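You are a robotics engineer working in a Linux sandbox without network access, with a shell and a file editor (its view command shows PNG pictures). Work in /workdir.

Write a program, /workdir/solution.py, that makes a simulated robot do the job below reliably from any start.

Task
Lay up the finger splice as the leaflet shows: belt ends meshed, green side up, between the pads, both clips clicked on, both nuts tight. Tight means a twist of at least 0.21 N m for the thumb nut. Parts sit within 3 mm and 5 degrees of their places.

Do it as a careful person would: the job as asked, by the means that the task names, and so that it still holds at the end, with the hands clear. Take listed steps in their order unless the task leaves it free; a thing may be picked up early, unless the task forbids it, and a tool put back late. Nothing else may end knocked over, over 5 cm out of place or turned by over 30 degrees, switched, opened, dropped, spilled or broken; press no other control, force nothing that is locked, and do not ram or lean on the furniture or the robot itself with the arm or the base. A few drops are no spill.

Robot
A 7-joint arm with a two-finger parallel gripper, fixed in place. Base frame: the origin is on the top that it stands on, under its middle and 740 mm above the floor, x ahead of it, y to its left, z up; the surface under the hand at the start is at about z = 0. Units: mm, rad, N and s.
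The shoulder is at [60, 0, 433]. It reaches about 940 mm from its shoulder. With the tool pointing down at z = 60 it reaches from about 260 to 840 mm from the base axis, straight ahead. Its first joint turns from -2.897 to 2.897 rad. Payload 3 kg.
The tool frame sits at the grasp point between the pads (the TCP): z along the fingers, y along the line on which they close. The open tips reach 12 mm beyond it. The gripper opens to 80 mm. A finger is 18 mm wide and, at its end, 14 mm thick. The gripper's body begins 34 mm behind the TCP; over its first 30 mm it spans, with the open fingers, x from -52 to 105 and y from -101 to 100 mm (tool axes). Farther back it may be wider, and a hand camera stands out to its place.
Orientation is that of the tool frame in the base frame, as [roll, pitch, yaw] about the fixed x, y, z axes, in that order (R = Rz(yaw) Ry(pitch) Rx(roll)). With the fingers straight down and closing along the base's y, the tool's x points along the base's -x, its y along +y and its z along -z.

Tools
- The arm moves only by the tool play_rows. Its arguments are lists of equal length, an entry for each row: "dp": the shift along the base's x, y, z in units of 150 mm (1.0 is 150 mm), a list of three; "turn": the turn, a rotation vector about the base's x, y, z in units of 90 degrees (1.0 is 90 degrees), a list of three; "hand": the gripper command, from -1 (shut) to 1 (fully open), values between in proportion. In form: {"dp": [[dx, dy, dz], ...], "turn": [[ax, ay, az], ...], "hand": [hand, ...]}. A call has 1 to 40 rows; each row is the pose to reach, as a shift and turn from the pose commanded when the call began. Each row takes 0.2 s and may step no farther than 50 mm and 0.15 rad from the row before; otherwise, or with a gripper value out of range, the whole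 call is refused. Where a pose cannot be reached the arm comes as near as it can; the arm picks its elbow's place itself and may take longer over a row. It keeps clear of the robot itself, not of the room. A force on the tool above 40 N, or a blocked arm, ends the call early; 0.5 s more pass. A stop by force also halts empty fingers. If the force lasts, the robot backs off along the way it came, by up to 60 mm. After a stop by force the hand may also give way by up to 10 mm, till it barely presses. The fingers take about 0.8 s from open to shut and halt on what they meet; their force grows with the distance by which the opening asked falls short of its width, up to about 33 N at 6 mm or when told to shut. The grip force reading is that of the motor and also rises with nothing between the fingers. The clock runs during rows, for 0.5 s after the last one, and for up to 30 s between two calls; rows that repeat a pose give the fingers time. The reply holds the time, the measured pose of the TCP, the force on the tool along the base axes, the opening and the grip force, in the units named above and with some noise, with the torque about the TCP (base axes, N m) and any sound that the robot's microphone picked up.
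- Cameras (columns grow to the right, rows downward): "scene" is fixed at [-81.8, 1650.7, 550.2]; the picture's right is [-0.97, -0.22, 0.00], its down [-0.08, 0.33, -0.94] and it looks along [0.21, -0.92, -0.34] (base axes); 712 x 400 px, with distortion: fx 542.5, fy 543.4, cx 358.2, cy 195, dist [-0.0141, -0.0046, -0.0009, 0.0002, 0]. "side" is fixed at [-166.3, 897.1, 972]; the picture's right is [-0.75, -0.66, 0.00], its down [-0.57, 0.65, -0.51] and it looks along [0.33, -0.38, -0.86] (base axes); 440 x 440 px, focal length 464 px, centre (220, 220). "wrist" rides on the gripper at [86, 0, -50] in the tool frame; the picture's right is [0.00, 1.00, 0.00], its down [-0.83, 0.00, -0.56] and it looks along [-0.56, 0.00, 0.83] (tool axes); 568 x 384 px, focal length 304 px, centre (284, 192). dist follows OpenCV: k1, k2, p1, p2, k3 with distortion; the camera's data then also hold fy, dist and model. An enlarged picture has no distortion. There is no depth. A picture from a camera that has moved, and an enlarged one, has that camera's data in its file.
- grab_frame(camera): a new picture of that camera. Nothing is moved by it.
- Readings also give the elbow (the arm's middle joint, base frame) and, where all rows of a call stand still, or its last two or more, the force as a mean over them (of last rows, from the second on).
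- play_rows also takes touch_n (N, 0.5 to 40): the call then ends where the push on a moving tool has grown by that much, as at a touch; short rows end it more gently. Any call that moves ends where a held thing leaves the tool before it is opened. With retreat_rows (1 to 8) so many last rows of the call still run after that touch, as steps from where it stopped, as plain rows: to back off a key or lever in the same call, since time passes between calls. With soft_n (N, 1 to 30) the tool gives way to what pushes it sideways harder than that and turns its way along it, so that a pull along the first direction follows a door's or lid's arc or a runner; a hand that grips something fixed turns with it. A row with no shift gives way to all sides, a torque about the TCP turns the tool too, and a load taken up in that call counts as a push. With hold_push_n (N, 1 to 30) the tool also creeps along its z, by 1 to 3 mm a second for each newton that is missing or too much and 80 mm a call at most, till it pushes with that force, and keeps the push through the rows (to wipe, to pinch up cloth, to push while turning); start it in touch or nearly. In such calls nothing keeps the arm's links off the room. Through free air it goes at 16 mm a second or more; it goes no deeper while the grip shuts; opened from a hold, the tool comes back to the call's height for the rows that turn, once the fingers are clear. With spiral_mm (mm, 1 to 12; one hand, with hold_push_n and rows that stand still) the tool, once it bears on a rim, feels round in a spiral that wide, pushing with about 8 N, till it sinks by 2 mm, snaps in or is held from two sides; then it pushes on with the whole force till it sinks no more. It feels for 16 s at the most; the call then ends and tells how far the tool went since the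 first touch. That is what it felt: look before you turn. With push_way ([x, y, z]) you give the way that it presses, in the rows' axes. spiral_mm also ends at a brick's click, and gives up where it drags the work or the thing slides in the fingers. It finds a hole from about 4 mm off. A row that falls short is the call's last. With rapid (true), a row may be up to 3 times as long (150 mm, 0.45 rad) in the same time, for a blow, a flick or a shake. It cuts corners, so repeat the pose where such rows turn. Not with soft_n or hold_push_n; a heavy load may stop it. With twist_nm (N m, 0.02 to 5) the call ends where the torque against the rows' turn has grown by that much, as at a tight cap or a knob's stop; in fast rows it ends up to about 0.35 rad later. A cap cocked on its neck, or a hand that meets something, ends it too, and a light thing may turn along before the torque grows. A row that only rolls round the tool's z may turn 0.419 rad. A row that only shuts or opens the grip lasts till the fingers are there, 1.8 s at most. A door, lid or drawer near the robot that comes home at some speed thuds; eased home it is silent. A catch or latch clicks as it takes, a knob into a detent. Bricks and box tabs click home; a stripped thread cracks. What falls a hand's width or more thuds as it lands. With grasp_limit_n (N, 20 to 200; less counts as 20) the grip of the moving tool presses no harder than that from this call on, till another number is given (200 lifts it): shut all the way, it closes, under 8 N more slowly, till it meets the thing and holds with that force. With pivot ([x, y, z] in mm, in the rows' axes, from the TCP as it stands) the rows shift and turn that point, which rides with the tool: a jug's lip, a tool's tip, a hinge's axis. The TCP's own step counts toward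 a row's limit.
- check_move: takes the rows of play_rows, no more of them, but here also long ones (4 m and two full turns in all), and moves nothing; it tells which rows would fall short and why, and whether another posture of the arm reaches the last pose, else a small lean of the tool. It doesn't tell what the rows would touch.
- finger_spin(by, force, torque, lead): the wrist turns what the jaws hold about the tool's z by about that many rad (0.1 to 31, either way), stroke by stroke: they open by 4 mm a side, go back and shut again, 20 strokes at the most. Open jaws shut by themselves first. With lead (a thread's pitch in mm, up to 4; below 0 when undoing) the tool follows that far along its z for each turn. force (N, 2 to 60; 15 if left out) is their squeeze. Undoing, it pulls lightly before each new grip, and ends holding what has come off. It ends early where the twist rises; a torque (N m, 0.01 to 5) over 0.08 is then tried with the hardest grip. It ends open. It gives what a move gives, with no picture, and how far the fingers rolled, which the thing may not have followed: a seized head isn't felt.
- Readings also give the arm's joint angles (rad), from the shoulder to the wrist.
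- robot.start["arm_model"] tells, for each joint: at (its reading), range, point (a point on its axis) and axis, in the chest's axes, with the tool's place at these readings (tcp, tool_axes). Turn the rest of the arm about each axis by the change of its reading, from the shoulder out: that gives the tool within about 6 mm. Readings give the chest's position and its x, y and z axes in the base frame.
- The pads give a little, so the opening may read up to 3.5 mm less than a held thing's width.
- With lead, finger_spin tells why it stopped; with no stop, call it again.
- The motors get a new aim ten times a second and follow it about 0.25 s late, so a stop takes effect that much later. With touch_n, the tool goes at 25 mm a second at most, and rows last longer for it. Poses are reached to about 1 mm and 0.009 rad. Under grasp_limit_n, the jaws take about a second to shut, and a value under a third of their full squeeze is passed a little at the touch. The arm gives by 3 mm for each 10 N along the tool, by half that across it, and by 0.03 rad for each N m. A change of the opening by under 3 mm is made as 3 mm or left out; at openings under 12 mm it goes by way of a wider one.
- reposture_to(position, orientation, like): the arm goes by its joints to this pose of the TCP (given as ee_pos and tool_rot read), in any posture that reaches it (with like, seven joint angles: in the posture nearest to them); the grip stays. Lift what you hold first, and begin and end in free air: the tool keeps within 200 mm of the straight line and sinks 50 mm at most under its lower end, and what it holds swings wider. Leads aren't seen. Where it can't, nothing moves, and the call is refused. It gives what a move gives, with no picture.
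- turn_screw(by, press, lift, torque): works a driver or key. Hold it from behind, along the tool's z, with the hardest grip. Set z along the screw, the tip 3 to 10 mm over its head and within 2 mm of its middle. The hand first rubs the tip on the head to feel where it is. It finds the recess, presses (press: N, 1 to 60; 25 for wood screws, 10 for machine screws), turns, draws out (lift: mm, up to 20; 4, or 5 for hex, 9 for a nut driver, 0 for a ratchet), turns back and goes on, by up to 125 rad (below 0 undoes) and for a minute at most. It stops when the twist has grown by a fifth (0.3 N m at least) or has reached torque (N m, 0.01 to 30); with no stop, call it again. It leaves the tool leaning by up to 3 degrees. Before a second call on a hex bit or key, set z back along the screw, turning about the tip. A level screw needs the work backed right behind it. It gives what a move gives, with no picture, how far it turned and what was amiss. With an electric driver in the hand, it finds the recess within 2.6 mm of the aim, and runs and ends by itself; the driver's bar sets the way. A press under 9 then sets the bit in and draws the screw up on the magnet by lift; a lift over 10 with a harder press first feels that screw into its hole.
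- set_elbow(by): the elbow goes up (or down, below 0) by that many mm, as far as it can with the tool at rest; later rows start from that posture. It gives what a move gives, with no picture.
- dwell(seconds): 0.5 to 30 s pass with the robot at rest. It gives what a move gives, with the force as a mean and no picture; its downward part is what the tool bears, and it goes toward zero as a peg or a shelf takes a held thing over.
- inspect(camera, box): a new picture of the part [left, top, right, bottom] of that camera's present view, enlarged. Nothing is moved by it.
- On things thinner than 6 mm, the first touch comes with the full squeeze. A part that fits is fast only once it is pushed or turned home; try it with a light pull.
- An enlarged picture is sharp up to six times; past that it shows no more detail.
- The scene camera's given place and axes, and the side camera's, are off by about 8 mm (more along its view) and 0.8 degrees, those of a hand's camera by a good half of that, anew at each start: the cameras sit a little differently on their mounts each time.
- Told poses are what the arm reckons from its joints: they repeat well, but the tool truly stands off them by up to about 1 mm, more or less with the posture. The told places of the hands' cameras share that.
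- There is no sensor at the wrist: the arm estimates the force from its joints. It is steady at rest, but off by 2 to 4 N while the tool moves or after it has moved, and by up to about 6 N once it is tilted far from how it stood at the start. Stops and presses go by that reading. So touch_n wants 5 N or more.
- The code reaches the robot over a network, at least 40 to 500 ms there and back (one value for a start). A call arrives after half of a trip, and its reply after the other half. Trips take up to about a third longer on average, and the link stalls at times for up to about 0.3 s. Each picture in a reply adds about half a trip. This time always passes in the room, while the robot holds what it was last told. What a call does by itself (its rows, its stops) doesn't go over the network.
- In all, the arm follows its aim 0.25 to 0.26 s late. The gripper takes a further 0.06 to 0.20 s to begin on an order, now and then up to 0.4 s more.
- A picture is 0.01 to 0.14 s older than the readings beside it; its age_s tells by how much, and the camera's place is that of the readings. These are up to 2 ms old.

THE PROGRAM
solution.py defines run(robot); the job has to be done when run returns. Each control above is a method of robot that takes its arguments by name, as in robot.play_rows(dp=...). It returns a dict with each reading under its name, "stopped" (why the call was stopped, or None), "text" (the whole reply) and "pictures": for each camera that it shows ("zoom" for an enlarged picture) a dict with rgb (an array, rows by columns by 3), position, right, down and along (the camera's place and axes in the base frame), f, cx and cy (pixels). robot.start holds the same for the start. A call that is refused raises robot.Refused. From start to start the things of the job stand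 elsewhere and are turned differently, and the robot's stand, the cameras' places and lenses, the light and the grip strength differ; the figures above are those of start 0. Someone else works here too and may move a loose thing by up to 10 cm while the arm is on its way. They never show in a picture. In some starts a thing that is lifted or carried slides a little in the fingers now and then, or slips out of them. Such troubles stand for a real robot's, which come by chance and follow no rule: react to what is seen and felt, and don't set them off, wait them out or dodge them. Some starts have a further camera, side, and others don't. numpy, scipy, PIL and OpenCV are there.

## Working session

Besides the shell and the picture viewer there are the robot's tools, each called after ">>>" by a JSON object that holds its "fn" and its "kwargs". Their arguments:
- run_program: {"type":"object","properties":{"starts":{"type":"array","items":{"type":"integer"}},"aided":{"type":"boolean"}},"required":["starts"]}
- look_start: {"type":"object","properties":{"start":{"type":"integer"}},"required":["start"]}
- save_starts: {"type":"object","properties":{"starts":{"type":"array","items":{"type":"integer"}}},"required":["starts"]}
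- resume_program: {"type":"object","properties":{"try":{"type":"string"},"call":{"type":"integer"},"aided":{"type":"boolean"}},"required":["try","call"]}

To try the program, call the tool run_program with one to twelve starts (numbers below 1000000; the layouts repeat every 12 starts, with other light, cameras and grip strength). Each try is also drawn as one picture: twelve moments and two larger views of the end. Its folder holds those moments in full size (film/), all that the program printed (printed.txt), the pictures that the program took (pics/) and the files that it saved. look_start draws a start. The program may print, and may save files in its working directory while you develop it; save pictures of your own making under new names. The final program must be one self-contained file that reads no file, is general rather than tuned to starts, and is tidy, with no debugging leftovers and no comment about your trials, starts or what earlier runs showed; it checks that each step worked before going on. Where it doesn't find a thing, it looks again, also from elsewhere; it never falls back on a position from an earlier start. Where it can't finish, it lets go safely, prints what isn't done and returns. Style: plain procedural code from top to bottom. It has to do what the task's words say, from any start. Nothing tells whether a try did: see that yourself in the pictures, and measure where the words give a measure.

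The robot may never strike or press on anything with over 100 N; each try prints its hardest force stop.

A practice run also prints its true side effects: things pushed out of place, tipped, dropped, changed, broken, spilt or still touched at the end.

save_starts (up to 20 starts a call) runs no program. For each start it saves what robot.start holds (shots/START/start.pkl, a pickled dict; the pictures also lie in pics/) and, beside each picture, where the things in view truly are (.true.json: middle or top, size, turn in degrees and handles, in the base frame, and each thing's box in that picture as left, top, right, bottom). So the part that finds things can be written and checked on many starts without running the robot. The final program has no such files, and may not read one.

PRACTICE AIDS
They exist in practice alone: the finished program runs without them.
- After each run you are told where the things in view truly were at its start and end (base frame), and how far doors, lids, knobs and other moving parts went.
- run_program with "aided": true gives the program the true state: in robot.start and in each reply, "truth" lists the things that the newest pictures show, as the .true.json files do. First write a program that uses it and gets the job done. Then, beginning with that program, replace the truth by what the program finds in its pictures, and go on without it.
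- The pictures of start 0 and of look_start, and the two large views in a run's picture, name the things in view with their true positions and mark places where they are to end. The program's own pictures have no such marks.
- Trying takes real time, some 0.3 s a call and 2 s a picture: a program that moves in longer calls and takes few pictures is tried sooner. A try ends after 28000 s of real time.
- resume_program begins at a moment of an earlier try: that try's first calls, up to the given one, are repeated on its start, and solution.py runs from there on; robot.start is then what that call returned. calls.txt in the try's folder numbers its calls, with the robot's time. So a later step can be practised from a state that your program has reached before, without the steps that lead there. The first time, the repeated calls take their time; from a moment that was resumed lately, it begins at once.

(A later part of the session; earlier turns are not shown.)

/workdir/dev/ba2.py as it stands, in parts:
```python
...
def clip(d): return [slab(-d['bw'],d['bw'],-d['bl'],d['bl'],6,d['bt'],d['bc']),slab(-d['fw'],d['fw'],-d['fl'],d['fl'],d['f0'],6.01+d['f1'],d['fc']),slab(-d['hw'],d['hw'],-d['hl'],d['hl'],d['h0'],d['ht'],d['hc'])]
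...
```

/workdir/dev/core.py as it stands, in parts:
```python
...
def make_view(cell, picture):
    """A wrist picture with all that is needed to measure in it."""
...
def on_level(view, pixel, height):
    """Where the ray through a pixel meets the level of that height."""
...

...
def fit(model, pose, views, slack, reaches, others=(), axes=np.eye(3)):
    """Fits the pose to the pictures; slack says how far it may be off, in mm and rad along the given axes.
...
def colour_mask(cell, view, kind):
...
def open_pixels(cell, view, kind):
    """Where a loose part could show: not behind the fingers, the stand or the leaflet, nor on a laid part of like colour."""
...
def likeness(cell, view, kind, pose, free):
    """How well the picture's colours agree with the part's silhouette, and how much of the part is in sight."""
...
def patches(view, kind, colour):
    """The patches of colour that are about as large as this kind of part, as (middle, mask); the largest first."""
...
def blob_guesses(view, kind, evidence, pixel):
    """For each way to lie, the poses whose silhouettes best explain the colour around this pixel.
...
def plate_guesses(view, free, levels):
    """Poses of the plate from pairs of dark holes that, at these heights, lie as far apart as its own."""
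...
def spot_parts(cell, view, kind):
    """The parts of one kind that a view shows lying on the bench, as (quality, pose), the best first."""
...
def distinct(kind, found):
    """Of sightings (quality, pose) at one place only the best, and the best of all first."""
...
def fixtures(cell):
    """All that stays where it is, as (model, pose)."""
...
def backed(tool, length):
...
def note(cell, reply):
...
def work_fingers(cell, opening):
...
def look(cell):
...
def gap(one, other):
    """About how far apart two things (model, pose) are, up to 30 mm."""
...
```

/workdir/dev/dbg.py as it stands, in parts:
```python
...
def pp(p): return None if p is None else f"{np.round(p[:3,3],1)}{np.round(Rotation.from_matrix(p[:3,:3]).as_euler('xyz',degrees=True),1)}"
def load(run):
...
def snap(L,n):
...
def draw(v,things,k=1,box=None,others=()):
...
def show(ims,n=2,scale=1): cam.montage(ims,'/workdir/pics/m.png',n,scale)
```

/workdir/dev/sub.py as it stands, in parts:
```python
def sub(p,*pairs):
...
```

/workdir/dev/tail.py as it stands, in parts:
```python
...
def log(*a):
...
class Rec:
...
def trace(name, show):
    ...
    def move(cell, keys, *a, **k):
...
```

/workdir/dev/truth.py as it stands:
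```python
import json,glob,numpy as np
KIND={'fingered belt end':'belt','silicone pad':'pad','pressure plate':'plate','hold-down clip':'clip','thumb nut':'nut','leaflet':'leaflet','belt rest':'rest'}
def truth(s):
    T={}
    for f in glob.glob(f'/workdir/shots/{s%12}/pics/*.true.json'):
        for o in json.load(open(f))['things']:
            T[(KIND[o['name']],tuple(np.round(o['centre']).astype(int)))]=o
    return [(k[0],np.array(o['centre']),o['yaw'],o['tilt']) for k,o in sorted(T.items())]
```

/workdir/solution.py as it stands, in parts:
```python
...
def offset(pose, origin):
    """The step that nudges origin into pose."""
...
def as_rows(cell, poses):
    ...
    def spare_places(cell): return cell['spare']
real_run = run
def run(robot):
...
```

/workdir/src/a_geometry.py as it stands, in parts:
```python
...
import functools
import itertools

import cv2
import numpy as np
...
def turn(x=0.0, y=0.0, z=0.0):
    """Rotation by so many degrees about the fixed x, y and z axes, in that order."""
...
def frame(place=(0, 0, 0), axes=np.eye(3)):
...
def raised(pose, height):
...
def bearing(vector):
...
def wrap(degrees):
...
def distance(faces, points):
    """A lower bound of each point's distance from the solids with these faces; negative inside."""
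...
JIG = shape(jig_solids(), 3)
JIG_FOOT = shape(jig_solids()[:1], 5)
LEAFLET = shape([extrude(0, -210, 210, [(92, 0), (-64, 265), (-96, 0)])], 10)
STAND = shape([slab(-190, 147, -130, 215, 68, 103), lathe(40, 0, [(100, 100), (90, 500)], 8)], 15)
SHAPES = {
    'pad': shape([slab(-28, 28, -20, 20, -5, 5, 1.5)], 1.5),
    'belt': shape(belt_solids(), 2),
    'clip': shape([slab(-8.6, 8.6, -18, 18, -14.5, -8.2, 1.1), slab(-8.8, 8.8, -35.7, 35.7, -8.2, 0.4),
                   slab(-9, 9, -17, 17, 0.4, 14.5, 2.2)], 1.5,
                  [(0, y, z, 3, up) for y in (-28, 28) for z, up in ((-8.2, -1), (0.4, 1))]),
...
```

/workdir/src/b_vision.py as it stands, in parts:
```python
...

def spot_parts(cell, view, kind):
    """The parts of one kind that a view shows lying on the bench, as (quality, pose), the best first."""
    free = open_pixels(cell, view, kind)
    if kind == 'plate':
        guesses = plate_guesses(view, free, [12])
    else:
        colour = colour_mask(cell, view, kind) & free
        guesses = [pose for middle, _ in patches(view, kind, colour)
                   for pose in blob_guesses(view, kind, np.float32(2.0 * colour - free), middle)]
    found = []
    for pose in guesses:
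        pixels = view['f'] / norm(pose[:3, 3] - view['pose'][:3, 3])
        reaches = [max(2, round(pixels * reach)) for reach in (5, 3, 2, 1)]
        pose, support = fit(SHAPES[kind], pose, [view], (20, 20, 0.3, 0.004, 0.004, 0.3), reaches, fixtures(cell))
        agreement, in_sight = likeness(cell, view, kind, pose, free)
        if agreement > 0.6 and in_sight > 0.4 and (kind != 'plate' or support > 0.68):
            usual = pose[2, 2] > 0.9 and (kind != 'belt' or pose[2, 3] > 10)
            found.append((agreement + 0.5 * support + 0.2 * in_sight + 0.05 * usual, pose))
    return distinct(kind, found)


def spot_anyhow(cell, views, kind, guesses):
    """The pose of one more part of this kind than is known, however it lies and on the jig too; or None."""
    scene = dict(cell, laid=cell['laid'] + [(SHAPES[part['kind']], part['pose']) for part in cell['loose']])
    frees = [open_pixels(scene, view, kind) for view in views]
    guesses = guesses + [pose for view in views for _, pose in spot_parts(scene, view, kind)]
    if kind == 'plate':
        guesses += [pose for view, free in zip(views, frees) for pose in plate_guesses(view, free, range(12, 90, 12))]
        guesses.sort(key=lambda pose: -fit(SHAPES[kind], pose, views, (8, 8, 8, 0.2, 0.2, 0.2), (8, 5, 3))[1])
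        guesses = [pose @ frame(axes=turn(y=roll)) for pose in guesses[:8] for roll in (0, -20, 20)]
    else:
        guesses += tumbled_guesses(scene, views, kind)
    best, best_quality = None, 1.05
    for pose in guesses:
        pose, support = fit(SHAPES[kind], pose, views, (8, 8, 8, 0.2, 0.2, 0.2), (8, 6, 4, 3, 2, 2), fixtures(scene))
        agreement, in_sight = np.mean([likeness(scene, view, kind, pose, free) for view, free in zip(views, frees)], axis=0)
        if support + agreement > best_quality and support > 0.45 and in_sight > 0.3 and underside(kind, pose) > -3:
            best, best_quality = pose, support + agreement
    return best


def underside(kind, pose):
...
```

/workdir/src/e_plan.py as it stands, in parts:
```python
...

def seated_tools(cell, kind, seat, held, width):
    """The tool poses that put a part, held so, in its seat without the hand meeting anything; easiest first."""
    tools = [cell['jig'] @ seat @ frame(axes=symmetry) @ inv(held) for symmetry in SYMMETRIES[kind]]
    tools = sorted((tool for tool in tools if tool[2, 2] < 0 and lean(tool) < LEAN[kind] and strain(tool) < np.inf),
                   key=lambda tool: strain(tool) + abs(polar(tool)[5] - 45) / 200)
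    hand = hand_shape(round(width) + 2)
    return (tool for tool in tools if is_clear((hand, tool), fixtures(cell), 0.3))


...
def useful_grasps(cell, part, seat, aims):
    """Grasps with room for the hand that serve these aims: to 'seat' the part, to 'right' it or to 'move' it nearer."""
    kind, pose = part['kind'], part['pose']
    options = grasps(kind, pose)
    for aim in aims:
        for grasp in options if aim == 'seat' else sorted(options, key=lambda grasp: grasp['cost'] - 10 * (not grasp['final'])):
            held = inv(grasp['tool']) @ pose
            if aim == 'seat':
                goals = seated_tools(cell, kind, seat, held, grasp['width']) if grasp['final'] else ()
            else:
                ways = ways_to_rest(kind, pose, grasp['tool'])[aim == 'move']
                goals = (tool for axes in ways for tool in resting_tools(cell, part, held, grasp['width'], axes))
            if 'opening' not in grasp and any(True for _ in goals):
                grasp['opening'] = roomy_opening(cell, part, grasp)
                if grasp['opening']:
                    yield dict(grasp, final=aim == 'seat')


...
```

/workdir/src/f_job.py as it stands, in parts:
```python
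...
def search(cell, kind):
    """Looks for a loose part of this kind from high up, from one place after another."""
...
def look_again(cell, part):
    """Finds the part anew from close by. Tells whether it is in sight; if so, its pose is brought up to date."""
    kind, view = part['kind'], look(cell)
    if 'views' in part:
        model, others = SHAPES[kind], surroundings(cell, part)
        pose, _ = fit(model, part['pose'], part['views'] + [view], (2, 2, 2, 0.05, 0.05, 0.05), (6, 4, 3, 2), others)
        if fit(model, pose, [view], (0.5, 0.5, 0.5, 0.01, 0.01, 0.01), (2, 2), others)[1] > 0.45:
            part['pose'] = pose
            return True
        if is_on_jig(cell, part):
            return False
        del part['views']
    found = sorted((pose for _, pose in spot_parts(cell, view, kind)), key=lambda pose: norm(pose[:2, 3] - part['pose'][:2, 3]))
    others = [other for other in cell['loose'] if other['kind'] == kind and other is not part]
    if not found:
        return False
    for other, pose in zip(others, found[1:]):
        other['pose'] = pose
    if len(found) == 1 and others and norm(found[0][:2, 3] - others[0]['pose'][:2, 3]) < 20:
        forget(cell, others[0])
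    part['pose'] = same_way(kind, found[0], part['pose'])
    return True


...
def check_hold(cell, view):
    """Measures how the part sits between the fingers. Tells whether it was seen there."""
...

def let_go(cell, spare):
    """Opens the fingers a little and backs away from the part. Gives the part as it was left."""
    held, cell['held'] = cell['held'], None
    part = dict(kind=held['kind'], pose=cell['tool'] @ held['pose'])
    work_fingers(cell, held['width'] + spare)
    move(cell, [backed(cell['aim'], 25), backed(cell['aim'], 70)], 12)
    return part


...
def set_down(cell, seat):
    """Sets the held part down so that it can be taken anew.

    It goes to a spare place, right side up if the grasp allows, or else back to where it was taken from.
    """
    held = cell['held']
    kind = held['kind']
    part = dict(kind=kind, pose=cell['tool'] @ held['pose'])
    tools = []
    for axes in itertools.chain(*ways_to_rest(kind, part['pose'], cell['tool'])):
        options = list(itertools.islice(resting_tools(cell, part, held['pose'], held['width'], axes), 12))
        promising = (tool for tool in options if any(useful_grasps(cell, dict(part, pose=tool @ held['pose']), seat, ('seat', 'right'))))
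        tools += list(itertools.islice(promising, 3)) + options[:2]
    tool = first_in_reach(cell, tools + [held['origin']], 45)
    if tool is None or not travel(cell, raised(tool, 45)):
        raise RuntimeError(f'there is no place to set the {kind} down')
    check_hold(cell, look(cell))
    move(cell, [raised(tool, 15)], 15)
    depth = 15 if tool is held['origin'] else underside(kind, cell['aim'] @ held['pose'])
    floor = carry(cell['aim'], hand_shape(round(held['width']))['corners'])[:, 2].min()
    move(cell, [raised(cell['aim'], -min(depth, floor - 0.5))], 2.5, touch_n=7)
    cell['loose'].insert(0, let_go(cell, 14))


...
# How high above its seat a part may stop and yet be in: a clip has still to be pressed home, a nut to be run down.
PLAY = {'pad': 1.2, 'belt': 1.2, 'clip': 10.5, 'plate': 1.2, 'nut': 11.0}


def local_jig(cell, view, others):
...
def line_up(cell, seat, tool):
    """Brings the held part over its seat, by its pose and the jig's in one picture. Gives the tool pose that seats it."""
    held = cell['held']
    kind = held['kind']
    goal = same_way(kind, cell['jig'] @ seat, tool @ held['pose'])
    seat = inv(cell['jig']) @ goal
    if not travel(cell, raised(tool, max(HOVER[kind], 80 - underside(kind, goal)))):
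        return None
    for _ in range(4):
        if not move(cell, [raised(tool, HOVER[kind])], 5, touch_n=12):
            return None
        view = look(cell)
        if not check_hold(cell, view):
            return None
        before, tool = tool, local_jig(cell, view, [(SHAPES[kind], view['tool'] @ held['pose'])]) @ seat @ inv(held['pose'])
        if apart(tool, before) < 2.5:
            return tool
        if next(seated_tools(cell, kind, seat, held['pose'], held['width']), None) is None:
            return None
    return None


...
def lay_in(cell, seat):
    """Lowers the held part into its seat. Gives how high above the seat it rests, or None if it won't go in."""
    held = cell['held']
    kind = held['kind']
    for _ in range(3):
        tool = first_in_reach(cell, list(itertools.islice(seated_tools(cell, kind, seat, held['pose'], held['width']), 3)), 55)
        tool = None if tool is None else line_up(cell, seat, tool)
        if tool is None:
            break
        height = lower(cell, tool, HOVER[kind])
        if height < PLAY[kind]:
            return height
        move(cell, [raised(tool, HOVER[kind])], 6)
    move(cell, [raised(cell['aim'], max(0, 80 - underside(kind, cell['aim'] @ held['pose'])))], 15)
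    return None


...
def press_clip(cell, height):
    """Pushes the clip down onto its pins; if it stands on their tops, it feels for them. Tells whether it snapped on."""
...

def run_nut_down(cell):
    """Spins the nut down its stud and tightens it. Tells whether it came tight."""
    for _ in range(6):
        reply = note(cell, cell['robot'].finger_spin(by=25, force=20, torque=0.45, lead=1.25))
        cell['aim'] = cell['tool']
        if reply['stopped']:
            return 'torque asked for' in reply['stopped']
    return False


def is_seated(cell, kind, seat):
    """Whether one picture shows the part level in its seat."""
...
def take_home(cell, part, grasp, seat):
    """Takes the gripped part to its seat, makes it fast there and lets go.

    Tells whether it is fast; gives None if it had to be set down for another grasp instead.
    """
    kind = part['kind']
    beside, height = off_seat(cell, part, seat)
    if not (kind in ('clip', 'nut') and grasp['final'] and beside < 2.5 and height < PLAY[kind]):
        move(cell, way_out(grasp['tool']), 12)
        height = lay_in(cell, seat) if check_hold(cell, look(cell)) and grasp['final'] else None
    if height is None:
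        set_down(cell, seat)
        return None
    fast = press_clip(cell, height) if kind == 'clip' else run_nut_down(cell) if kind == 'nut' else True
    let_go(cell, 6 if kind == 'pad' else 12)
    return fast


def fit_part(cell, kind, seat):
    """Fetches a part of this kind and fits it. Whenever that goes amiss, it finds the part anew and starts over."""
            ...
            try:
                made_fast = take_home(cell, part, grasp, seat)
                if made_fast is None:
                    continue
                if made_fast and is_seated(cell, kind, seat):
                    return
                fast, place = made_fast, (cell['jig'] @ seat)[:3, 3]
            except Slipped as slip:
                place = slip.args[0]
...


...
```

```bash
cd /workdir; sed -n '/STEP 1 belt/,/grip False/p' runs/021_start12/trace.txt | cut -c1-150; head -1 runs/021_start12/trace.txt | cut -c100-500; python3 - <<'P'
import sys; sys.path.insert(0,'dev')
from dbg import *
ims=[]
for s,n,kind in ((12,51,'belt'),(14,214,'plate')):
    L=load(f'021_start{s}')
    c,v=snap(L,n)
    f=spot_parts(c,v,kind); print([(round(q,2),pp(p)) for q,p in f])
    ims.append(draw(v,[(SHAPES[kind],p) for q,p in f],1.6))
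    if kind=='plate':
        free=open_pixels(c,v,kind)
        for g in plate_guesses(v,free,[12]):
            pixels = v['f'] / norm(g[:3, 3] - v['pose'][:3, 3])
            reaches = [max(2, round(pixels * reach)) for reach in (5, 3, 2, 1)]
            p,su=fit(SHAPES[kind], g, [v], (20, 20, 0.3, 0.004, 0.004, 0.3), reaches, fixtures(c))
            print(pp(p),su,likeness(c,v,kind,p,free))
show(ims,2)
P
```

```text
[45 109s] STEP 1 belt
[46 109s] choose_grasp belt polar [723.62  85.71  22.52  -0.06   0.06  43.07] w 40 open 62 cost 0.0 final True 
[48 114s] look_again True [108.8 729.3   2.5][  0.    0.  126.8] 
[49 114s] choose_grasp belt polar [726.4   85.87  13.27  -0.03   0.04  40.95] w 40 open 62 cost 0.0 final True 
[51 117s] look_again True [109.2 729.1   2.5][ -0.    0.  126.8] 
[52 117s] choose_grasp belt polar [726.26  85.83  13.24  -0.02   0.02  40.97] w 40 open 62 cost 0.0 final True 
[55 126s] grip False opening 61.8 held  
] pad[131.2 268.3   5. ][  0.    0.  141.2] pad[240.5  48.2   5. ][ -0.   0. 158.] belt[117.9 716.9  16.5][  0.   -0.1 -51.2] belt[174.8 774.    2.5][  0.    0.1 -51.2] clip[347.7 618.7  14.5][ 0.   0.  61.7] clip[362.  693.8  14.5][ -0.    0.1 102.6] plate[224.9 450.7   6. ][  0.   -0.  -89.7] nut[379.8 233.6   9. ][ 0.   0.  -0.4] nut[274.5 153.6   9. ][0.  0.  0.2] (12.8s)
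[(np.float64(1.59), '[176.1 762.9  16.4][ -0.   -0.1 -51.2]'), (np.float64(1.11), '[109.2 729.1   2.5][ -0.    0.  126.8]')]
[]
```

View /workdir/pics/m.png

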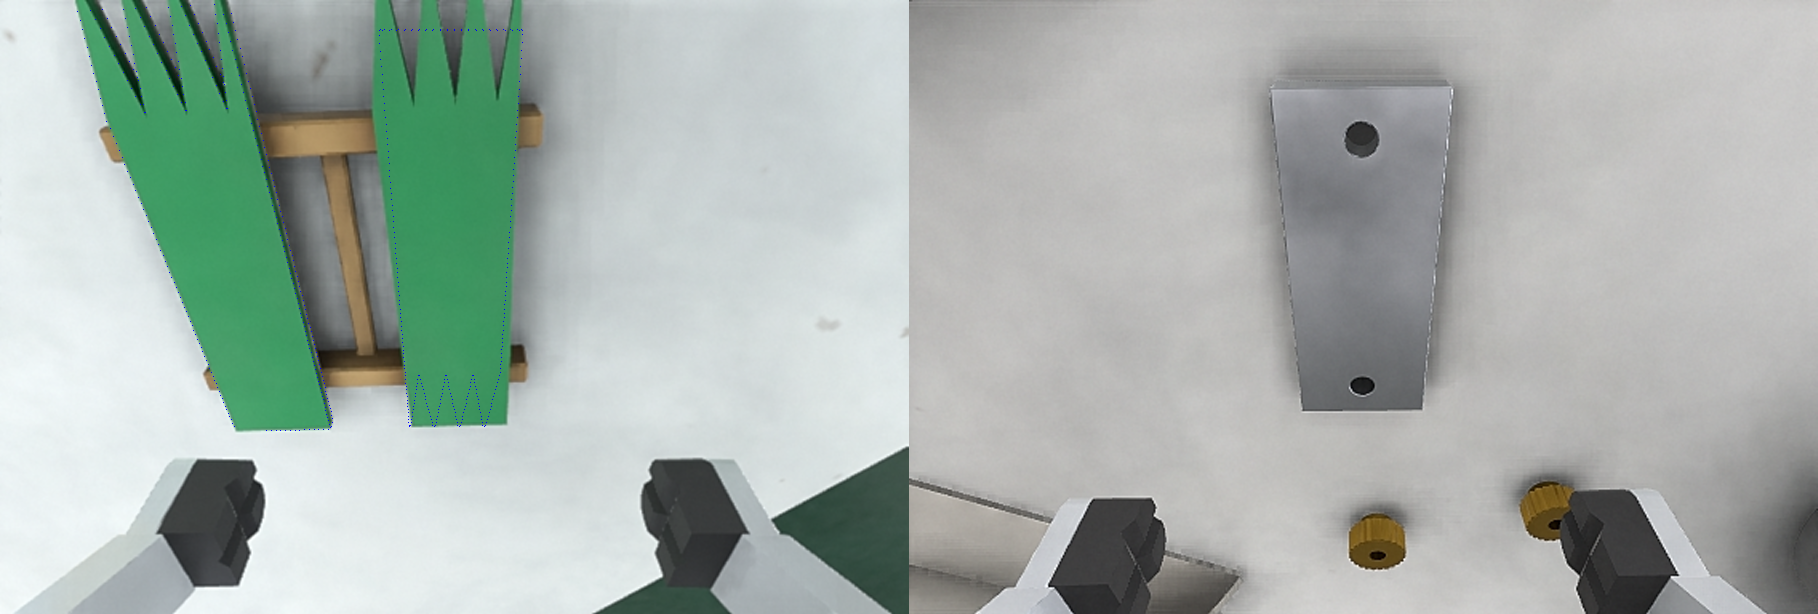

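```bash
cd /workdir; python3 - <<'P'
import sys; sys.path.insert(0,'dev')
from dbg import *
L=load('021_start12'); c,v=snap(L,51); kind='belt'
free=open_pixels(c,v,kind); colour=colour_mask(c,v,kind)&free
for m,_ in patches(v,kind,colour):
    for g in blob_guesses(v,kind,np.float32(2.0*colour-free),m):
        pixels = v['f'] / norm(g[:3, 3] - v['pose'][:3, 3])
        reaches = [max(2, round(pixels * reach)) for reach in (5, 3, 2, 1)]
        p,su=fit(SHAPES[kind], g, [v], (20, 20, 0.3, 0.004, 0.004, 0.3), reaches, fixtures(c))
        print(m,pp(g),pp(p),round(su,2),np.round(likeness(c,v,kind,p,free),2))
ims=[np.dstack([colour*255,free*128,free*128]).astype(np.uint8)]
L=load('021_start14'); c,view=snap(L,214); kind='plate'; free=open_pixels(c,view,kind)
grey = view['soft'].mean(2)
width = int(24 * view['f'] / view['pose'][2, 3]) | 1
pits = (grey < 0.85 * cv2.morphologyEx(grey, cv2.MORPH_CLOSE, np.ones((width, width)))) & free
_, _, stats, centres = cv2.connectedComponentsWithStats(np.uint8(pits))
for area, pixel in zip(stats[1:, cv2.CC_STAT_AREA], centres[1:] + 0.5):
    p=on_level(view,pixel,12)
    if area>20: print(pixel,area,area * (norm(p - view['pose'][:3, 3]) / view['f']) ** 2,p)
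ims.append(np.dstack([pits*255,free*128,free*128]).astype(np.uint8))
show(ims,2)
P
```

```text
[281.41 132.33] [177.6 763.5  16.5][  0.   0. -52.] [176.1 762.9  16.4][ -0.   -0.1 -51.2] 0.96 [0.88 0.87]
[281.41 132.33] [171.1 770.   16.5][  0.   0. 128.] [170.7 769.5  16.6][  0.   -0.  128.9] 0.5 [0.83 0.99]
[281.41 132.33] [174.4 778.7   2.5][  0.   0. -52.] [174.5 777.3   2.7][  0.    0.2 -51.2] 0.25 [0.9 1. ]
[281.41 132.33] [107.8 731.2   2.5][  0.   0. 128.] [109.2 729.1   2.5][ -0.    0.  126.8] 0.16 [0.83 1.  ]
[133.59 136.12] [177.8 762.   16.5][  0.   0. -52.] [176.2 762.9  16.4][ -0.   -0.1 -51.2] 0.96 [0.88 0.87]
[133.59 136.12] [169.1 770.7  16.5][  0.   0. 128.] [169.3 771.2  16.6][  0.   -0.  128.9] 0.52 [0.84 0.99]
[133.59 136.12] [174.5 779.5   2.5][  0.   0. -52.] [174.4 777.5   2.8][  0.1   0.2 -51.2] 0.25 [0.9 1. ]
[133.59 136.12] [169.8 784.3   2.5][  0.   0. 128.] [169.6 784.5   2.7][ -0.1  -0.  128.1] 0.17 [0.9 1. ]
[340.05  84.98] 190 46.095832617655134 [ 214.12 -319.53   12.  ]
[283.04  87.  ] 369 86.88384428337069 [ 238.16 -329.7    12.  ]
[284.81 248.31] 987 429.9721639731939 [ 280.27 -236.19   12.  ]
[395.59 313.99] 956 764.0230573179788 [ 231.48 -134.09   12.  ]
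[ 16.42 304.13] 38 40.69143545570645 [ 486.06 -269.37   12.  ]
[ 45.94 312.42] 25 26.1381805456208 [ 474.72 -252.55   12.  ]
[560.65 331.31] 388 554.6417982672032 [111.7  -50.08  12.  ]
[292.99 335.44] 1302 1115.9679724931661 [ 316.3  -141.44   12.  ]
[ 72.   319.63] 30 30.875410057507892 [ 464.1  -237.04   12.  ]
[192.77 370.57] 301 383.2260993165513 [ 425.3  -128.24   12.  ]
```

View /workdir/pics/m.png

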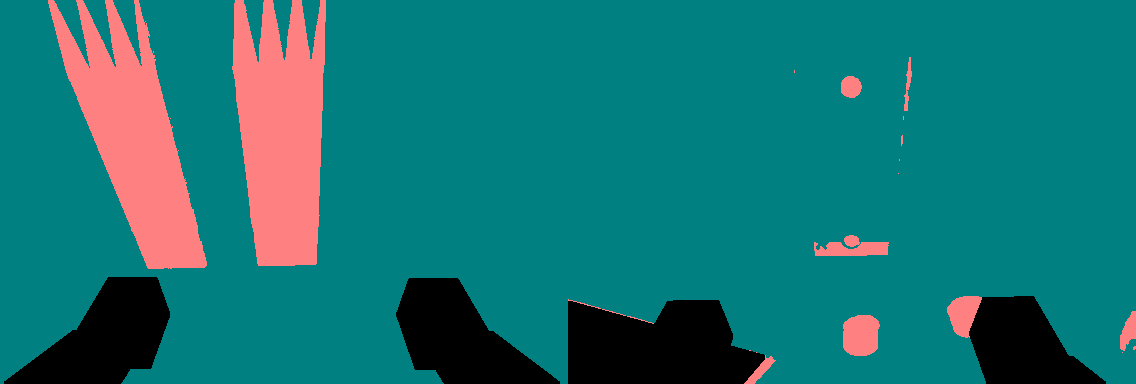

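```bash
cd /workdir; cat dev/sub.py; cp -r src dev/src_021; python3 - <<'P'
import sys; sys.path.insert(0,'dev')
from sub import sub
sub('src/b_vision.py',
'''    pits = (grey < 0.85 * cv2.morphologyEx(grey, cv2.MORPH_CLOSE, np.ones((width, width)))) & free
    _, _, stats, centres = cv2.connectedComponentsWithStats(np.uint8(pits))
    holes = []
    for area, pixel in zip(stats[1:, cv2.CC_STAT_AREA], centres[1:] + 0.5):
        points = [on_level(view, pixel, level) for level in levels]
        holes += [point for point in points if 20 < area * (norm(point - view['pose'][:3, 3]) / view['f']) ** 2 < 220]
''',
'''    darkness = grey / cv2.morphologyEx(grey + 1, cv2.MORPH_CLOSE, np.ones((width, width)))
    holes = []
    for limit in (0.72, 0.85):
        _, _, stats, centres = cv2.connectedComponentsWithStats(np.uint8((darkness < limit) & free))
        for (area, pixel), level in itertools.product(zip(stats[1:, cv2.CC_STAT_AREA], centres[1:] + 0.5), levels):
            point = on_level(view, pixel, level)
            size = area * (norm(point - view['pose'][:3, 3]) / view['f']) ** 2
            holes += [point] if 20 < size < 220 and all(norm(point - hole) > 3 for hole in holes) else []
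''',
'''def spot_parts(cell, view, kind):
    """The parts of one kind that a view shows lying on the bench, as (quality, pose), the best first."""
    free = open_pixels(cell, view, kind)
    if kind == 'plate':
        guesses = plate_guesses(view, free, [12])
    else:
        colour = colour_mask(cell, view, kind) & free
        guesses = [pose for middle, _ in patches(view, kind, colour)
                   for pose in blob_guesses(view, kind, np.float32(2.0 * colour - free), middle)]
    found = []
    for pose in guesses:
''',
'''def is_possible(cell, kind, pose):
    """Whether a part could lie so: neither sunk into the bench or the jig, nor under the robot's stand."""
    beneath = distance(STAND['faces'], np.array([np.r_[pose[:2, 3], 85]]))[0] < 0 and pose[2, 3] > 20
    return underside(kind, pose) > -3 and gap((SHAPES[kind], pose), (JIG, cell['jig'])) > -3.5 and not beneath


def spot_parts(cell, view, kind, expected=()):
    """The parts of one kind that a view shows lying on the bench, as (quality, pose), the best first."""
    free = open_pixels(cell, view, kind)
    if kind == 'plate':
        guesses = [pose for pose in plate_guesses(view, free, [12]) if gap((SHAPES[kind], pose), (JIG_FOOT, cell['jig'])) > -5]
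    else:
        colour = colour_mask(cell, view, kind) & free
        guesses = [pose for middle, patch in patches(view, kind, colour)
                   for pose in blob_guesses(view, kind, np.float32(patch) + colour - free, middle)]
    found = []
    for pose in guesses + list(expected):
''',
'''        if support + agreement > best_quality and support > 0.45 and in_sight > 0.3 and underside(kind, pose) > -3:
''',
'''        borne_out = support > (0.62 if kind == 'plate' else 0.45) and in_sight > 0.3
        if support + agreement > best_quality and borne_out and is_possible(cell, kind, pose):
''')
sub('src/b_vision.py','''def is_possible(cell, kind, pose):
    """Whether a part could lie so: neither sunk into the bench or the jig, nor under the robot's stand."""
    beneath = distance(STAND['faces'], np.array([np.r_[pose[:2, 3], 85]]))[0] < 0 and pose[2, 3] > 20
    return underside(kind, pose) > -3 and gap((SHAPES[kind], pose), (JIG, cell['jig'])) > -3.5 and not beneath
''','''def is_possible(cell, kind, pose):
    """Whether a part could rest so: not sunk into the bench or the jig, and not in mid air."""
    room = min(gap((SHAPES[kind], pose), thing) for thing in fixtures(cell))
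    return underside(kind, pose) > -3 and room > -4 and (room < 6 or underside(kind, pose) < 20)
''')
sub('src/e_plan.py','''def seated_tools(cell, kind, seat, held, width):''','''def seated_tools(cell, kind, seat, held, width, margin):''',
'''fixtures(cell), 0.3))''','''fixtures(cell), margin))''',
'''held, grasp['width']) if grasp['final'] else ()''','''held, grasp['width'], 0.3) if grasp['final'] else ()''')
sub('src/f_job.py',
'''    found = sorted((pose for _, pose in spot_parts(cell, view, kind)), key=lambda pose: norm(pose[:2, 3] - part['pose'][:2, 3]))
''','''    found = [pose for _, pose in spot_parts(cell, view, kind, [part['pose']])]
    found.sort(key=lambda pose: norm(pose[:2, 3] - part['pose'][:2, 3]))
''',
'''    check_hold(cell, look(cell))
    move(cell, [raised(tool, 15)], 15)
''','''    move(cell, [raised(tool, 15)], 15)
''',
'''held['pose'], held['width']), None) is None:''','''held['pose'], held['width'], -1.5), None) is None:''',
'''held['pose'], held['width']), 3)), 55)''','''held['pose'], held['width'], -1.5), 3)), 55)''',
'''def run_nut_down(cell):
    """Spins the nut down its stud and tightens it. Tells whether it came tight."""
    for _ in range(6):
        reply = note(cell, cell['robot'].finger_spin(by=25, force=20, torque=0.45, lead=1.25))
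        cell['aim'] = cell['tool']
        if reply['stopped']:
            return 'torque asked for' in reply['stopped']
    return False
''','''def run_nut_down(cell, height):
    """Spins the nut down its stud from this height and tightens it. Tells whether it came tight."""
    cell['held'], seated, wrist = None, raised(cell['tool'], -height), cell['reply']['joint angles'][6]
    for squeeze in (20, 60, 60, 60, 60, 60):
        reply = note(cell, cell['robot'].finger_spin(by=25, force=squeeze, torque=0.35, lead=THREAD_PITCH))
        cell['aim'] = cell['tool']
        height = max(0, height - reply['fingers rolled'] * THREAD_PITCH / (2 * np.pi))
        work_fingers(cell, 45)
        # The strokes leave the wrist anywhere in its range, and the hand creeps up on a tight nut.
        roll = np.degrees(wrist - reply['joint angles'][6])
        move(cell, [cell['aim'] @ frame(axes=turn(z=roll * share)) for share in (1 / 3, 2 / 3)] + [raised(seated, height)])
        slipped_at = re.search(r'slip, at about ([\\d.]+)', str(reply['stopped']))
        if 'torque asked for' in str(reply['stopped']) or slipped_at and float(slipped_at[1]) > 0.3:
            return True
        if 'nothing' in str(reply['stopped']):
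            break
    return False
''',
'''        height = lay_in(cell, seat) if check_hold(cell, look(cell)) and grasp['final'] else None
    if height is None:
        set_down(cell, seat)
        return None
    fast = press_clip(cell, height) if kind == 'clip' else run_nut_down(cell) if kind == 'nut' else True
    let_go(cell, 6 if kind == 'pad' else 12)
    return fast
''','''        height = lay_in(cell, seat) if grasp['final'] and check_hold(cell, look(cell)) else None
    if height is None:
        set_down(cell, seat)
        return False
    fast = press_clip(cell, height) if kind == 'clip' else run_nut_down(cell, height) if kind == 'nut' else True
    let_go(cell, grasp['width'] + (6 if kind == 'pad' else 12))
    return fast
''',
'''    """Takes the gripped part to its seat, makes it fast there and lets go.

    Tells whether it is fast; gives None if it had to be set down for another grasp instead.
    """
''','''    """Takes the gripped part to its seat, makes it fast there and lets go. Tells whether it is fast.

    Where the grasp doesn't serve for that, or the part won't go in, it is set down for another grasp.
    """
''',
'''def let_go(cell, spare):
    """Opens the fingers a little and backs away from the part. Gives the part as it was left."""
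    held, cell['held'] = cell['held'], None
    part = dict(kind=held['kind'], pose=cell['tool'] @ held['pose'])
    work_fingers(cell, held['width'] + spare)
    move(cell, [backed(cell['aim'], 25), backed(cell['aim'], 70)], 12)
    return part
''','''def let_go(cell, opening):
    """Opens the fingers so far and backs away from the part."""
    cell['held'] = None
    work_fingers(cell, opening)
    move(cell, [backed(cell['aim'], 25), backed(cell['aim'], 70)], 12)
''',
'''    cell['loose'].insert(0, let_go(cell, 14))
''','''    cell['loose'].insert(0, dict(kind=kind, pose=cell['tool'] @ held['pose']))
    let_go(cell, held['width'] + 14)
''',
'''                made_fast = take_home(cell, part, grasp, seat)
                if made_fast is None:
                    continue
                if made_fast and is_seated(cell, kind, seat):
                    return
                fast, place = made_fast, (cell['jig'] @ seat)[:3, 3]
''','''                made_fast = take_home(cell, part, grasp, seat)
                if not grasp['final']:
                    continue
                if made_fast and is_seated(cell, kind, seat):
                    return
                fast, place = fast or made_fast, (cell['jig'] @ seat)[:3, 3]
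''',
'''PLAY = {'pad': 1.2, 'belt': 1.2, 'clip': 10.5, 'plate': 1.2, 'nut': 11.0}
''','''PLAY = {'pad': 1.2, 'belt': 1.2, 'clip': 10.5, 'plate': 1.2, 'nut': 11.0}
THREAD_PITCH = 1.25
''')
sub('src/a_geometry.py','import itertools\n','import itertools\nimport re\n')
sub('dev/tail.py','''    def run_nut_down(cell):
        reply = note(cell, cell['robot'].finger_spin(by=5, force=20, torque=0.45, lead=1.25))
        cell['aim'] = cell['tool']; log(reply['text']); return True
''','''    def run_nut_down(cell, height):
        cell['held'] = None; return True
''')
P
python3 - <<'P'
import sys; sys.path.insert(0,'/workdir/dev')
from dbg import *
L=load('021_start16')
r=L[1][485][2]; print([k for k in r if k not in('text','pictures')]); r=L[1][702][2]; print({k:r[k] for k in r if k in('fingers rolled','strokes','stopped')})
P
cat dev/resume.sh; cat dev/t_survey.py | head -40; grep -n "STEP" runs/021_start16/trace.txt | tail -2
```

```text
def sub(p,*pairs):
    p='/workdir/'+p
    t=open(p).read()
    for a,b in zip(pairs[::2],pairs[1::2]):
        assert t.count(a)==1,(p,a,t.count(a))
        t=t.replace(a,b)
    open(p,'w').write(t)
['stopped', 'time', 'ee_pos', 'tool_rot', 'ft_force', 'mean force', 'ft_torque', 'grip_width', 'grasp_force', 'joint angles', 'elbow', 'chest position', 'chest axes', 'fingers rolled', 'strokes']
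{'stopped': 'the force on the tool passed its limit at 40 N (the readings are from after the stop); the commanded pose is now the measured one', 'fingers rolled': 13.963, 'strokes': 7}
#!/bin/bash
# resume.sh RUN STEP : builds solution.py that resumes with the saved cell
cd /workdir; dev/mk.sh tail.py
d=$(ls -d runs/$1*); sed -i "s#^RESUME = None#RESUME = '/workdir/$d/cell_$2.pkl'#" solution.py; grep "STEP $2" $d/trace.txt
import sys,glob,pickle,time; sys.path.insert(0,'/workdir/dev')
from core import *
import cam
from truth import truth
np.set_printoptions(precision=1,suppress=True)
def draw(v,things,k=1):
    im=cv2.resize(v['rgb'].astype(np.uint8),None,fx=k,fy=k,interpolation=cv2.INTER_CUBIC)
    for m,p in things:
        for u in project(v,visible_edges(m,p,v,[])[0])*k: im[int(u[1]),int(u[0])]=(255,0,255)
    return im
if __name__=='__main__':
  ims=[]
  for s in map(int,sys.argv[1:]):
    t0=time.time()
    o=pickle.load(open(f'/workdir/runs/009_start{s}/survey.pkl','rb'))
    cell=dict(mount=np.eye(4),told_mount=frame((86,0,-50),np.array([[0,-.8274,-.5615],[1,0,0],[0,-.5615,.8274]])),opening=0,laid=[],loose=[],tall=[(STAND,np.eye(4))])
    V=[];cell['mount']=frame((86,0,-50),turn(-34.2,0,90))
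    for r in o:
        p=r['pictures']['wrist'];cell['tool']=frame(p['position'], np.c_[p['right'], p['down'], p['along']])@inv(cell['mount']);V.append(make_view(cell,p))
    cell['white']=bench_colour(V);cell['jig']=find_jig(V)
    lf=find_leaflet(cell,V);cell['tall'].append((LEAFLET,lf));rel=inv(cell['jig'])@lf
    T=truth(s)
    0 and print(s,'jig',cell['jig'][:3,3],round(bearing(cell['jig'][:3,0]),1),'leaf',lf[:2,3],rel[:2,3],round(bearing(rel[:3,0]),1),[c[:2] for k,c,_,_ in T if k=='leaflet'],round(time.time()-t0,1))
    th=[]
    line=''
    for kind in SHAPES:
        F=distinct(kind,[x for v in V for x in spot_parts(cell,v,kind)])
        n=sum(k==kind for k,*_ in T)
        if len(F)!=n: line+=f' !!{kind} {len(F)}/{n}'
        for q,p in F:
            th.append((SHAPES[kind],p))
            e,c,y,t=min((norm(c[:2]-p[:2,3]),tuple(c),y,t) for k,c,y,t in T if k==kind)
            R=turn(0,t,y);a=np.degrees(np.arccos(np.clip(R[:,2]@p[:3,2],-1,1)));b=wrap(bearing(p[:3,1])-bearing(R[:,1]))
            if kind!='belt': b=wrap(2*b)/2
            line+=f' {kind[:2]} {q:.2f}/{e:.0f}'+(f'/tilt{a:.0f}' if a>10 else '')+(f'/yaw{b:.0f}' if abs(b)>5 and kind!='nut' else '')+(f'/z{p[2,3]:.0f}' if abs(p[2,3]-c[2])>5 else '')
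    print(s,line,round(time.time()-t0,1))
    ims+=[draw(v,th+[(JIG_FOOT,cell['jig']),(LEAFLET,lf)]) for v in V]
  cam.montage(ims[-12:],'/workdir/pics/m.png',4,0.8)
218:[449 760s] STEP 6 plate
230:[471 809s] STEP 7 nut
```

```bash
cd /workdir; sed -i "s/reply\['fingers rolled'\]/reply.get('fingers rolled', 0)/" src/f_job.py; dev/resume.sh 021_start16 7; cat > /tmp/t23.py <<'P'
import sys; sys.path.insert(0,'/workdir/dev')
from dbg import *
from truth import truth
from multiprocessing import Pool
def one(s):
    L=load(f'021_start{s}')
    c=pickle.load(open(f'/workdir/runs/021_start{s}/cell_0.pkl','rb'));M=dict(SHAPES,STAND=STAND,LEAFLET=LEAFLET)
    for k in('tall','laid'): c[k]=[(M[m],p) for m,p in c[k]]
    n0=int(open(f'/workdir/runs/021_start{s}/trace.txt').readline().split()[0][1:]) if 0 else int([l for l in open(f'/workdir/runs/021_start{s}/trace.txt') if 'STEP 0' in l][0].split()[0][1:])
    V=[]
    for n,(name,kw,r) in enumerate(L[1][:n0],1):
        if 'ee_pos' in r: note(c,r)
        if name=='grab_frame':
            v=make_view(c,r['pictures']['wrist'])
            if v['pose'][2,3]>230: V.append(v)
    T=truth(s); line=''; t0=time.time()
    for kind in SHAPES:
        F=distinct(kind,[x for v in V for x in spot_parts(c,v,kind)])
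        n=sum(k==kind for k,*_ in T)
        if len(F)!=n: line+=f' !!{kind} {len(F)}/{n}'
        for q,p in F:
            e,cc,y,t=min((norm(cc[:2]-p[:2,3]),tuple(cc),y,t) for k,cc,y,t in T if k==kind)
            R=turn(0,t,y);a=np.degrees(np.arccos(np.clip(R[:,2]@p[:3,2],-1,1)));b=wrap(bearing(p[:3,1])-bearing(R[:,1]))
            if kind!='belt': b=wrap(2*b)/2
            if e>3 or a>10 or (abs(b)>5 and kind!='nut'): line+=f' {kind[:2]} {q:.2f}/{e:.0f}'+(f'/tilt{a:.0f}' if a>10 else '')+(f'/yaw{b:.0f}' if abs(b)>5 and kind!='nut' else '')+(f'/z{p[2,3]:.0f}' if abs(p[2,3]-cc[2])>5 else '')
    return f'{s} {len(V)} {line} {time.time()-t0:.0f}s'
with Pool(4) as P: print('\n'.join(P.map(one,range(12,24))))
P
python3 /tmp/t23.py
```

```text
[471 809s] STEP 7 nut
12 7  be 1.45/11/z3 31s
13 7  28s
14 7  be 1.54/4 be 1.53/4 29s
15 7  24s
16 7  cl 1.43/3/tilt90/z15 28s
17 7  cl 1.27/4 23s
18 7  be 1.54/3 26s
19 7  26s
20 7  28s
21 7  22s
22 7  23s
23 7  20s
```

>>> {"fn": "resume_program", "kwargs": {"try": "021_start16", "call": 471}}

```text
start 16: the program ran to its end; ended at 2559 s after 669 calls; force stops 1, the hardest at 40 N; side effects: none; picture: runs/022_start16/film.png
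truly, at the start (base frame, mm): fingered belt end middle [585.0, 331.0, 17.0], turned -146.0 degrees; silicone pad middle [256.0, -143.0, 5.0], turned -110.0 degrees; fingered belt end middle [626.0, 269.0, 17.0], turned -146.0 degrees; silicone pad middle [137.0, -175.0, 5.0], turned -143.0 degrees; pressure plate middle [445.0, -78.0, 6.0], turned -75.0 degrees; hold-down clip middle [623.0, 47.0, 9.0], turned -34.0 degrees; thumb nut middle [334.0, -225.0, 9.0], turned -170.0 degrees; hold-down clip middle [820.0, 270.0, 9.0], turned 16.0 degrees; thumb nut middle [186.0, -212.0, 9.0], turned 158.0 degrees; leaflet middle [745.0, -93.0, 133.0], turned -138.0 degrees
truly, at the end (base frame, mm): fingered belt end middle [363.0, 38.0, 28.0], turned 45.0 degrees; silicone pad middle [410.0, 85.0, 21.0], turned -135.0 degrees; fingered belt end middle [457.0, 132.0, 28.0], turned -135.0 degrees; silicone pad middle [410.0, 85.0, 36.0], turned -135.0 degrees; pressure plate middle [411.0, 85.0, 47.0], turned 45.0 degrees; hold-down clip middle [496.0, 171.0, 46.0], turned 45.0 degrees; thumb nut middle [444.0, 51.0, 62.0], turned -141.0 degrees; hold-down clip middle [324.0, -1.0, 46.0], turned 45.0 degrees; thumb nut middle [342.0, 277.0, 9.0], turned 34.0 degrees
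Stopped: the nut would not go in. Not done:
```

```bash
cd /workdir; grep -v -E "choose_grasp|check_hold True|look_again True" runs/022_start16/trace.txt | cut -c1-200 | sed -E 's/ +/ /g' | head -40; python3 - <<'P'
import sys; sys.path.insert(0,'dev')
from dbg import *
L=load('022_start16')
k=0
for n,(name,kw,r) in enumerate(L[1],1):
    if name=='finger_spin' and k<9:
        k+=1
        p=L[1][n-2][2]
        print(n,p.get('ee_pos'),'->',r['ee_pos'],r['ft_torque'],r['grip_width'],np.round(r['joint angles'],2),r['fingers rolled'],str(r['stopped'])[-28:])
P
```

```text
[0 0s] STEP 7 nut
[7 822s] grip True opening 29.3 held [ 0.3 -0. 7.7][ 179.8 0. -179.9] 
[14 832s] ! play_rows stopped in row 8: TOUCH [-0.7, -0.7, 1.5]
[14 832s] lower nut 7.5 [ 0.64 0.48 7.5 -0.21 0.08 0.16] 
[15 896s] ! finger_spin fingers rolled: 19.024 / strokes: 7 [-1.9, -3.2, 2.4]
[19 976s] ! finger_spin fingers rolled: 19.024 / strokes: 7 [-1.1, -2.3, 2.0]
[23 1051s] ! finger_spin fingers rolled: 15.882 / strokes: 6 [0.3, -2.6, 1.5]
[27 1140s] ! finger_spin fingers rolled: 13.771 / strokes: 8 [-0.5, -0.7, 0.9]
[30 1180s] ! finger_spin stopped: the force on the tool passed its limit at 40 N (the readings are from after the stop); the commanded pose is now the measured one / fingers rolled: 6.65 / strokes: 
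[34 1262s] ! finger_spin fingers rolled: 15.882 / strokes: 7 [-1.3, -3.4, 2.9]
[57 1316s] find_near nut near [443.81 50.92 62.25] -> None (9.3s)
[59 1324s] tidy_arm done 
[66 1337s] grip True opening 29.3 held [0.9 0.2 8.5][170.1 0.2 -89.9] 
[69 1343s] ! play_rows stopped in row 9: the held thing left the tool; the commanded pose is now the measured one [-0.7, -2.5, 2.4]
[73 1351s] find_near nut near [ 363. -136.4 99.3] -> [ 317.7 -203.5 15.2][ -64. 88.3 -166.7] in jig [-269. -138.9 14.9][-64.1 88.4 148.2] off [281.97 70.47] 
[80 1367s] grip True opening 29.3 held [-2.8 -0.1 5.7][-179.6 -59.8 -0.3] 
[87 1384s] set_down [343.1 279.7 16.7][ 0.2 0.1 -102.4] 
[94 1397s] grip True opening 29.3 held [-0.1 0.6 7.6][-179.7 -0.1 -89.9] 
[101 1406s] ! play_rows stopped in row 3: TOUCH [0.2, -1.6, 1.9]
[101 1406s] lower nut 17.6 [-0.12 0.48 17.57 0.08 0.04 0.08] 
[107 1412s] ! play_rows stopped in row 3: TOUCH [2.1, -0.9, 1.9]
[107 1412s] lower nut 17.4 [ 0.54 0.28 17.43 0.08 0.06 0.07] 
[113 1418s] ! play_rows stopped in row 3: TOUCH [1.1, -1.9, 3.1]
[113 1418s] lower nut 17.3 [-0.38 -0.01 17.31 0.08 0.06 0.06] 
[121 1433s] set_down [343.1 279.2 8.9][ 0. -0.1 -15.1] 
[139 1475s] find_near nut near [443.81 50.92 62.25] -> None (9.5s)
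[146 1489s] grip True opening 29.2 held [ 0.2 -0.2 8.1][-179.9 0.1 -150.1] 
[151 1497s] ! play_rows stopped in row 3: TOUCH [-0.7, -1.0, 8.0]
[156 1506s] ! play_rows stopped in row 7: TOUCH [-1.5, -1.8, 3.0]
[158 1510s] set_down [343.1 279.5 11. ][-0.1 -0.1 44.6] 
[160 1516s] tidy_arm done 
[178 1562s] find_near nut near [443.81 50.92 62.25] -> None (13.1s)
[180 1570s] tidy_arm done 
[187 1582s] grip True opening 29.3 held [-0.1 -0.1 7.3][-179.8 -0.2 -180. ] 
[194 1591s] ! play_rows stopped in row 5: TOUCH [-2.5, -3.8, 6.4]
[194 1591s] lower nut 17.6 [ 0.66 0.5 17.59 0.05 0.03 0. ] 
[200 1597s] ! play_rows stopped in row 3: TOUCH [0.4, -2.5, 1.0]
[200 1597s] lower nut 17.6 [-0.4 0.09 17.64 0.04 0.02 0.06] 
[206 1604s] ! play_rows stopped in row 4: TOUCH [-2.4, -3.3, 9.4]
[206 1604s] lower nut 17.7 [-0.1 0.46 17.66 -0.15 0.01 0.05] 
15 [443.9, 51.2, 77.4] -> [443.8, 51.3, 73.0] [0.25, -0.27, -0.16] 45.5 [ 0.55  0.56 -0.2   2.53  1.19  0.11  1.74] 19.024 None
19 [444.2, 50.7, 73.8] -> [444.6, 51.3, 70.9] [0.26, -0.31, -0.09] 45.2 [ 0.53  0.57 -0.18  2.53  1.17  0.11  1.76] 19.024 None
23 [443.7, 51.7, 70.0] -> [443.5, 50.8, 72.2] [0.32, -0.2, -0.05] 45.4 [ 0.56  0.57 -0.21  2.53  1.15  0.13  1.75] 15.882 None
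27 [444.2, 51.8, 69.4] -> [443.2, 51.0, 72.7] [0.08, -0.26, 0.03] 46.3 [ 0.19  0.52  0.02  2.64  0.33 -0.02  0.28] 13.771 None
30 [443.4, 51.3, 70.1] -> [443.2, 50.7, 72.1] [0.56, -0.08, -0.01] 29.3 [ 0.57  0.57 -0.22  2.54  1.1   0.13  1.72] 6.65 pose is now the measured one
34 [444.1, 51.2, 70.3] -> [444.2, 51.6, 77.0] [0.36, -0.28, -0.13] 46.1 [ 0.56  0.55 -0.21  2.55  1.11  0.12  1.8 ] 15.882 None
484 [443.5, 50.6, 72.1] -> [441.7, 44.0, 84.1] [0.2, -0.09, -0.09] 0.0 [-0.03  0.51  0.28  2.59  1.09 -0.03 -0.88] 12.985 the grip shut on nothing
```

```bash
cd /workdir; python3 - <<'P'
import sys; sys.path.insert(0,'dev')
from sub import sub
sub('src/b_vision.py','''    room = min(gap((SHAPES[kind], pose), thing) for thing in fixtures(cell))
    return underside(kind, pose) > -3 and room > -4 and (room < 6 or underside(kind, pose) < 20)
''','''    part, height = (SHAPES[kind], pose), underside(kind, pose)
    borne = height < 20 or any(gap(part, thing) < 6 for thing in fixtures(cell))
    return borne and height > -3 and gap(part, (JIG_FOOT, cell['jig'])) > -3.5
''')
P
dev/resume.sh 021_start16 7; python3 - <<'P'
t=open('/workdir/solution.py').read()
t=t.replace('real_run = run','''def probe(cell, name):
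    tz = lambda: cell['reply']['ft_torque'][2]
    base = cell['aim']; out = []
    move(cell, [base]); out.append(('open', tz()))
    work_fingers(cell, 0); out.append(('shut', tz(), cell['reply']['grasp_force']))
    row = []
    for k in range(1, 7):
        note(cell, cell['robot'].play_rows(**as_rows(cell, [cell['aim'] @ frame(axes=turn(z=a)) for a in (2, 4, 6, 6, 6)])))
        cell['aim'] = cell['aim'] @ frame(axes=turn(z=6)); row.append(tz())
    out.append(row); out.append(cell['reply']['ft_force'])
    note(cell, cell['robot'].dwell(seconds=1)); out.append(('dwell', tz()))
    work_fingers(cell, 45); out.append(('opened', tz()))
    note(cell, cell['robot'].dwell(seconds=1)); out.append(('dwell', tz()))
    move(cell, [base])
    for g in (45, 0):
        work_fingers(cell, g)
        r = note(cell, cell['robot'].play_rows(**as_rows(cell, [cell['aim'] @ frame(axes=turn(z=a)) for a in range(3, 61, 3)]), twist_nm=0.25))
        cell['aim'] = cell['tool']; out.append((g, round(offset(cell['tool'], base)[5] * 57.3), tz(), str(r['stopped'])[:40]))
        work_fingers(cell, 45); out.append(tz()); move(cell, [base])
    print(name, round(cell['tool'][2, 3], 1), out)
def run_nut_down(cell, height):
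    cell['held'], seated, wrist = None, raised(cell['tool'], -height), cell['reply']['joint angles'][6]
    for k, squeeze in enumerate((20, 20, 20)):
        reply = note(cell, cell['robot'].finger_spin(by=25 if k == 0 else 13, force=squeeze, torque=0.3, lead=THREAD_PITCH))
        print(reply['fingers rolled'], reply['stopped'], reply['ee_pos'])
        cell['aim'] = cell['tool']
        height = max(0, height - reply['fingers rolled'] * THREAD_PITCH / (2 * np.pi))
        work_fingers(cell, 45)
        roll = np.degrees(wrist - reply['joint angles'][6])
        move(cell, [cell['aim'] @ frame(axes=turn(z=roll * share)) for share in (1 / 3, 2 / 3)] + [raised(seated, height)])
        probe(cell, k)
    probe(cell, 'again')
    print([{k: v for k, v in x.items()} for x in cell['robot'].grab_frame(camera='wrist').get('truth', []) if 'nut' in str(x)])
    raise RuntimeError('test')
real_run = run''')
open('/workdir/solution.py','w').write(t)
P
```

```text
[471 809s] STEP 7 nut
```

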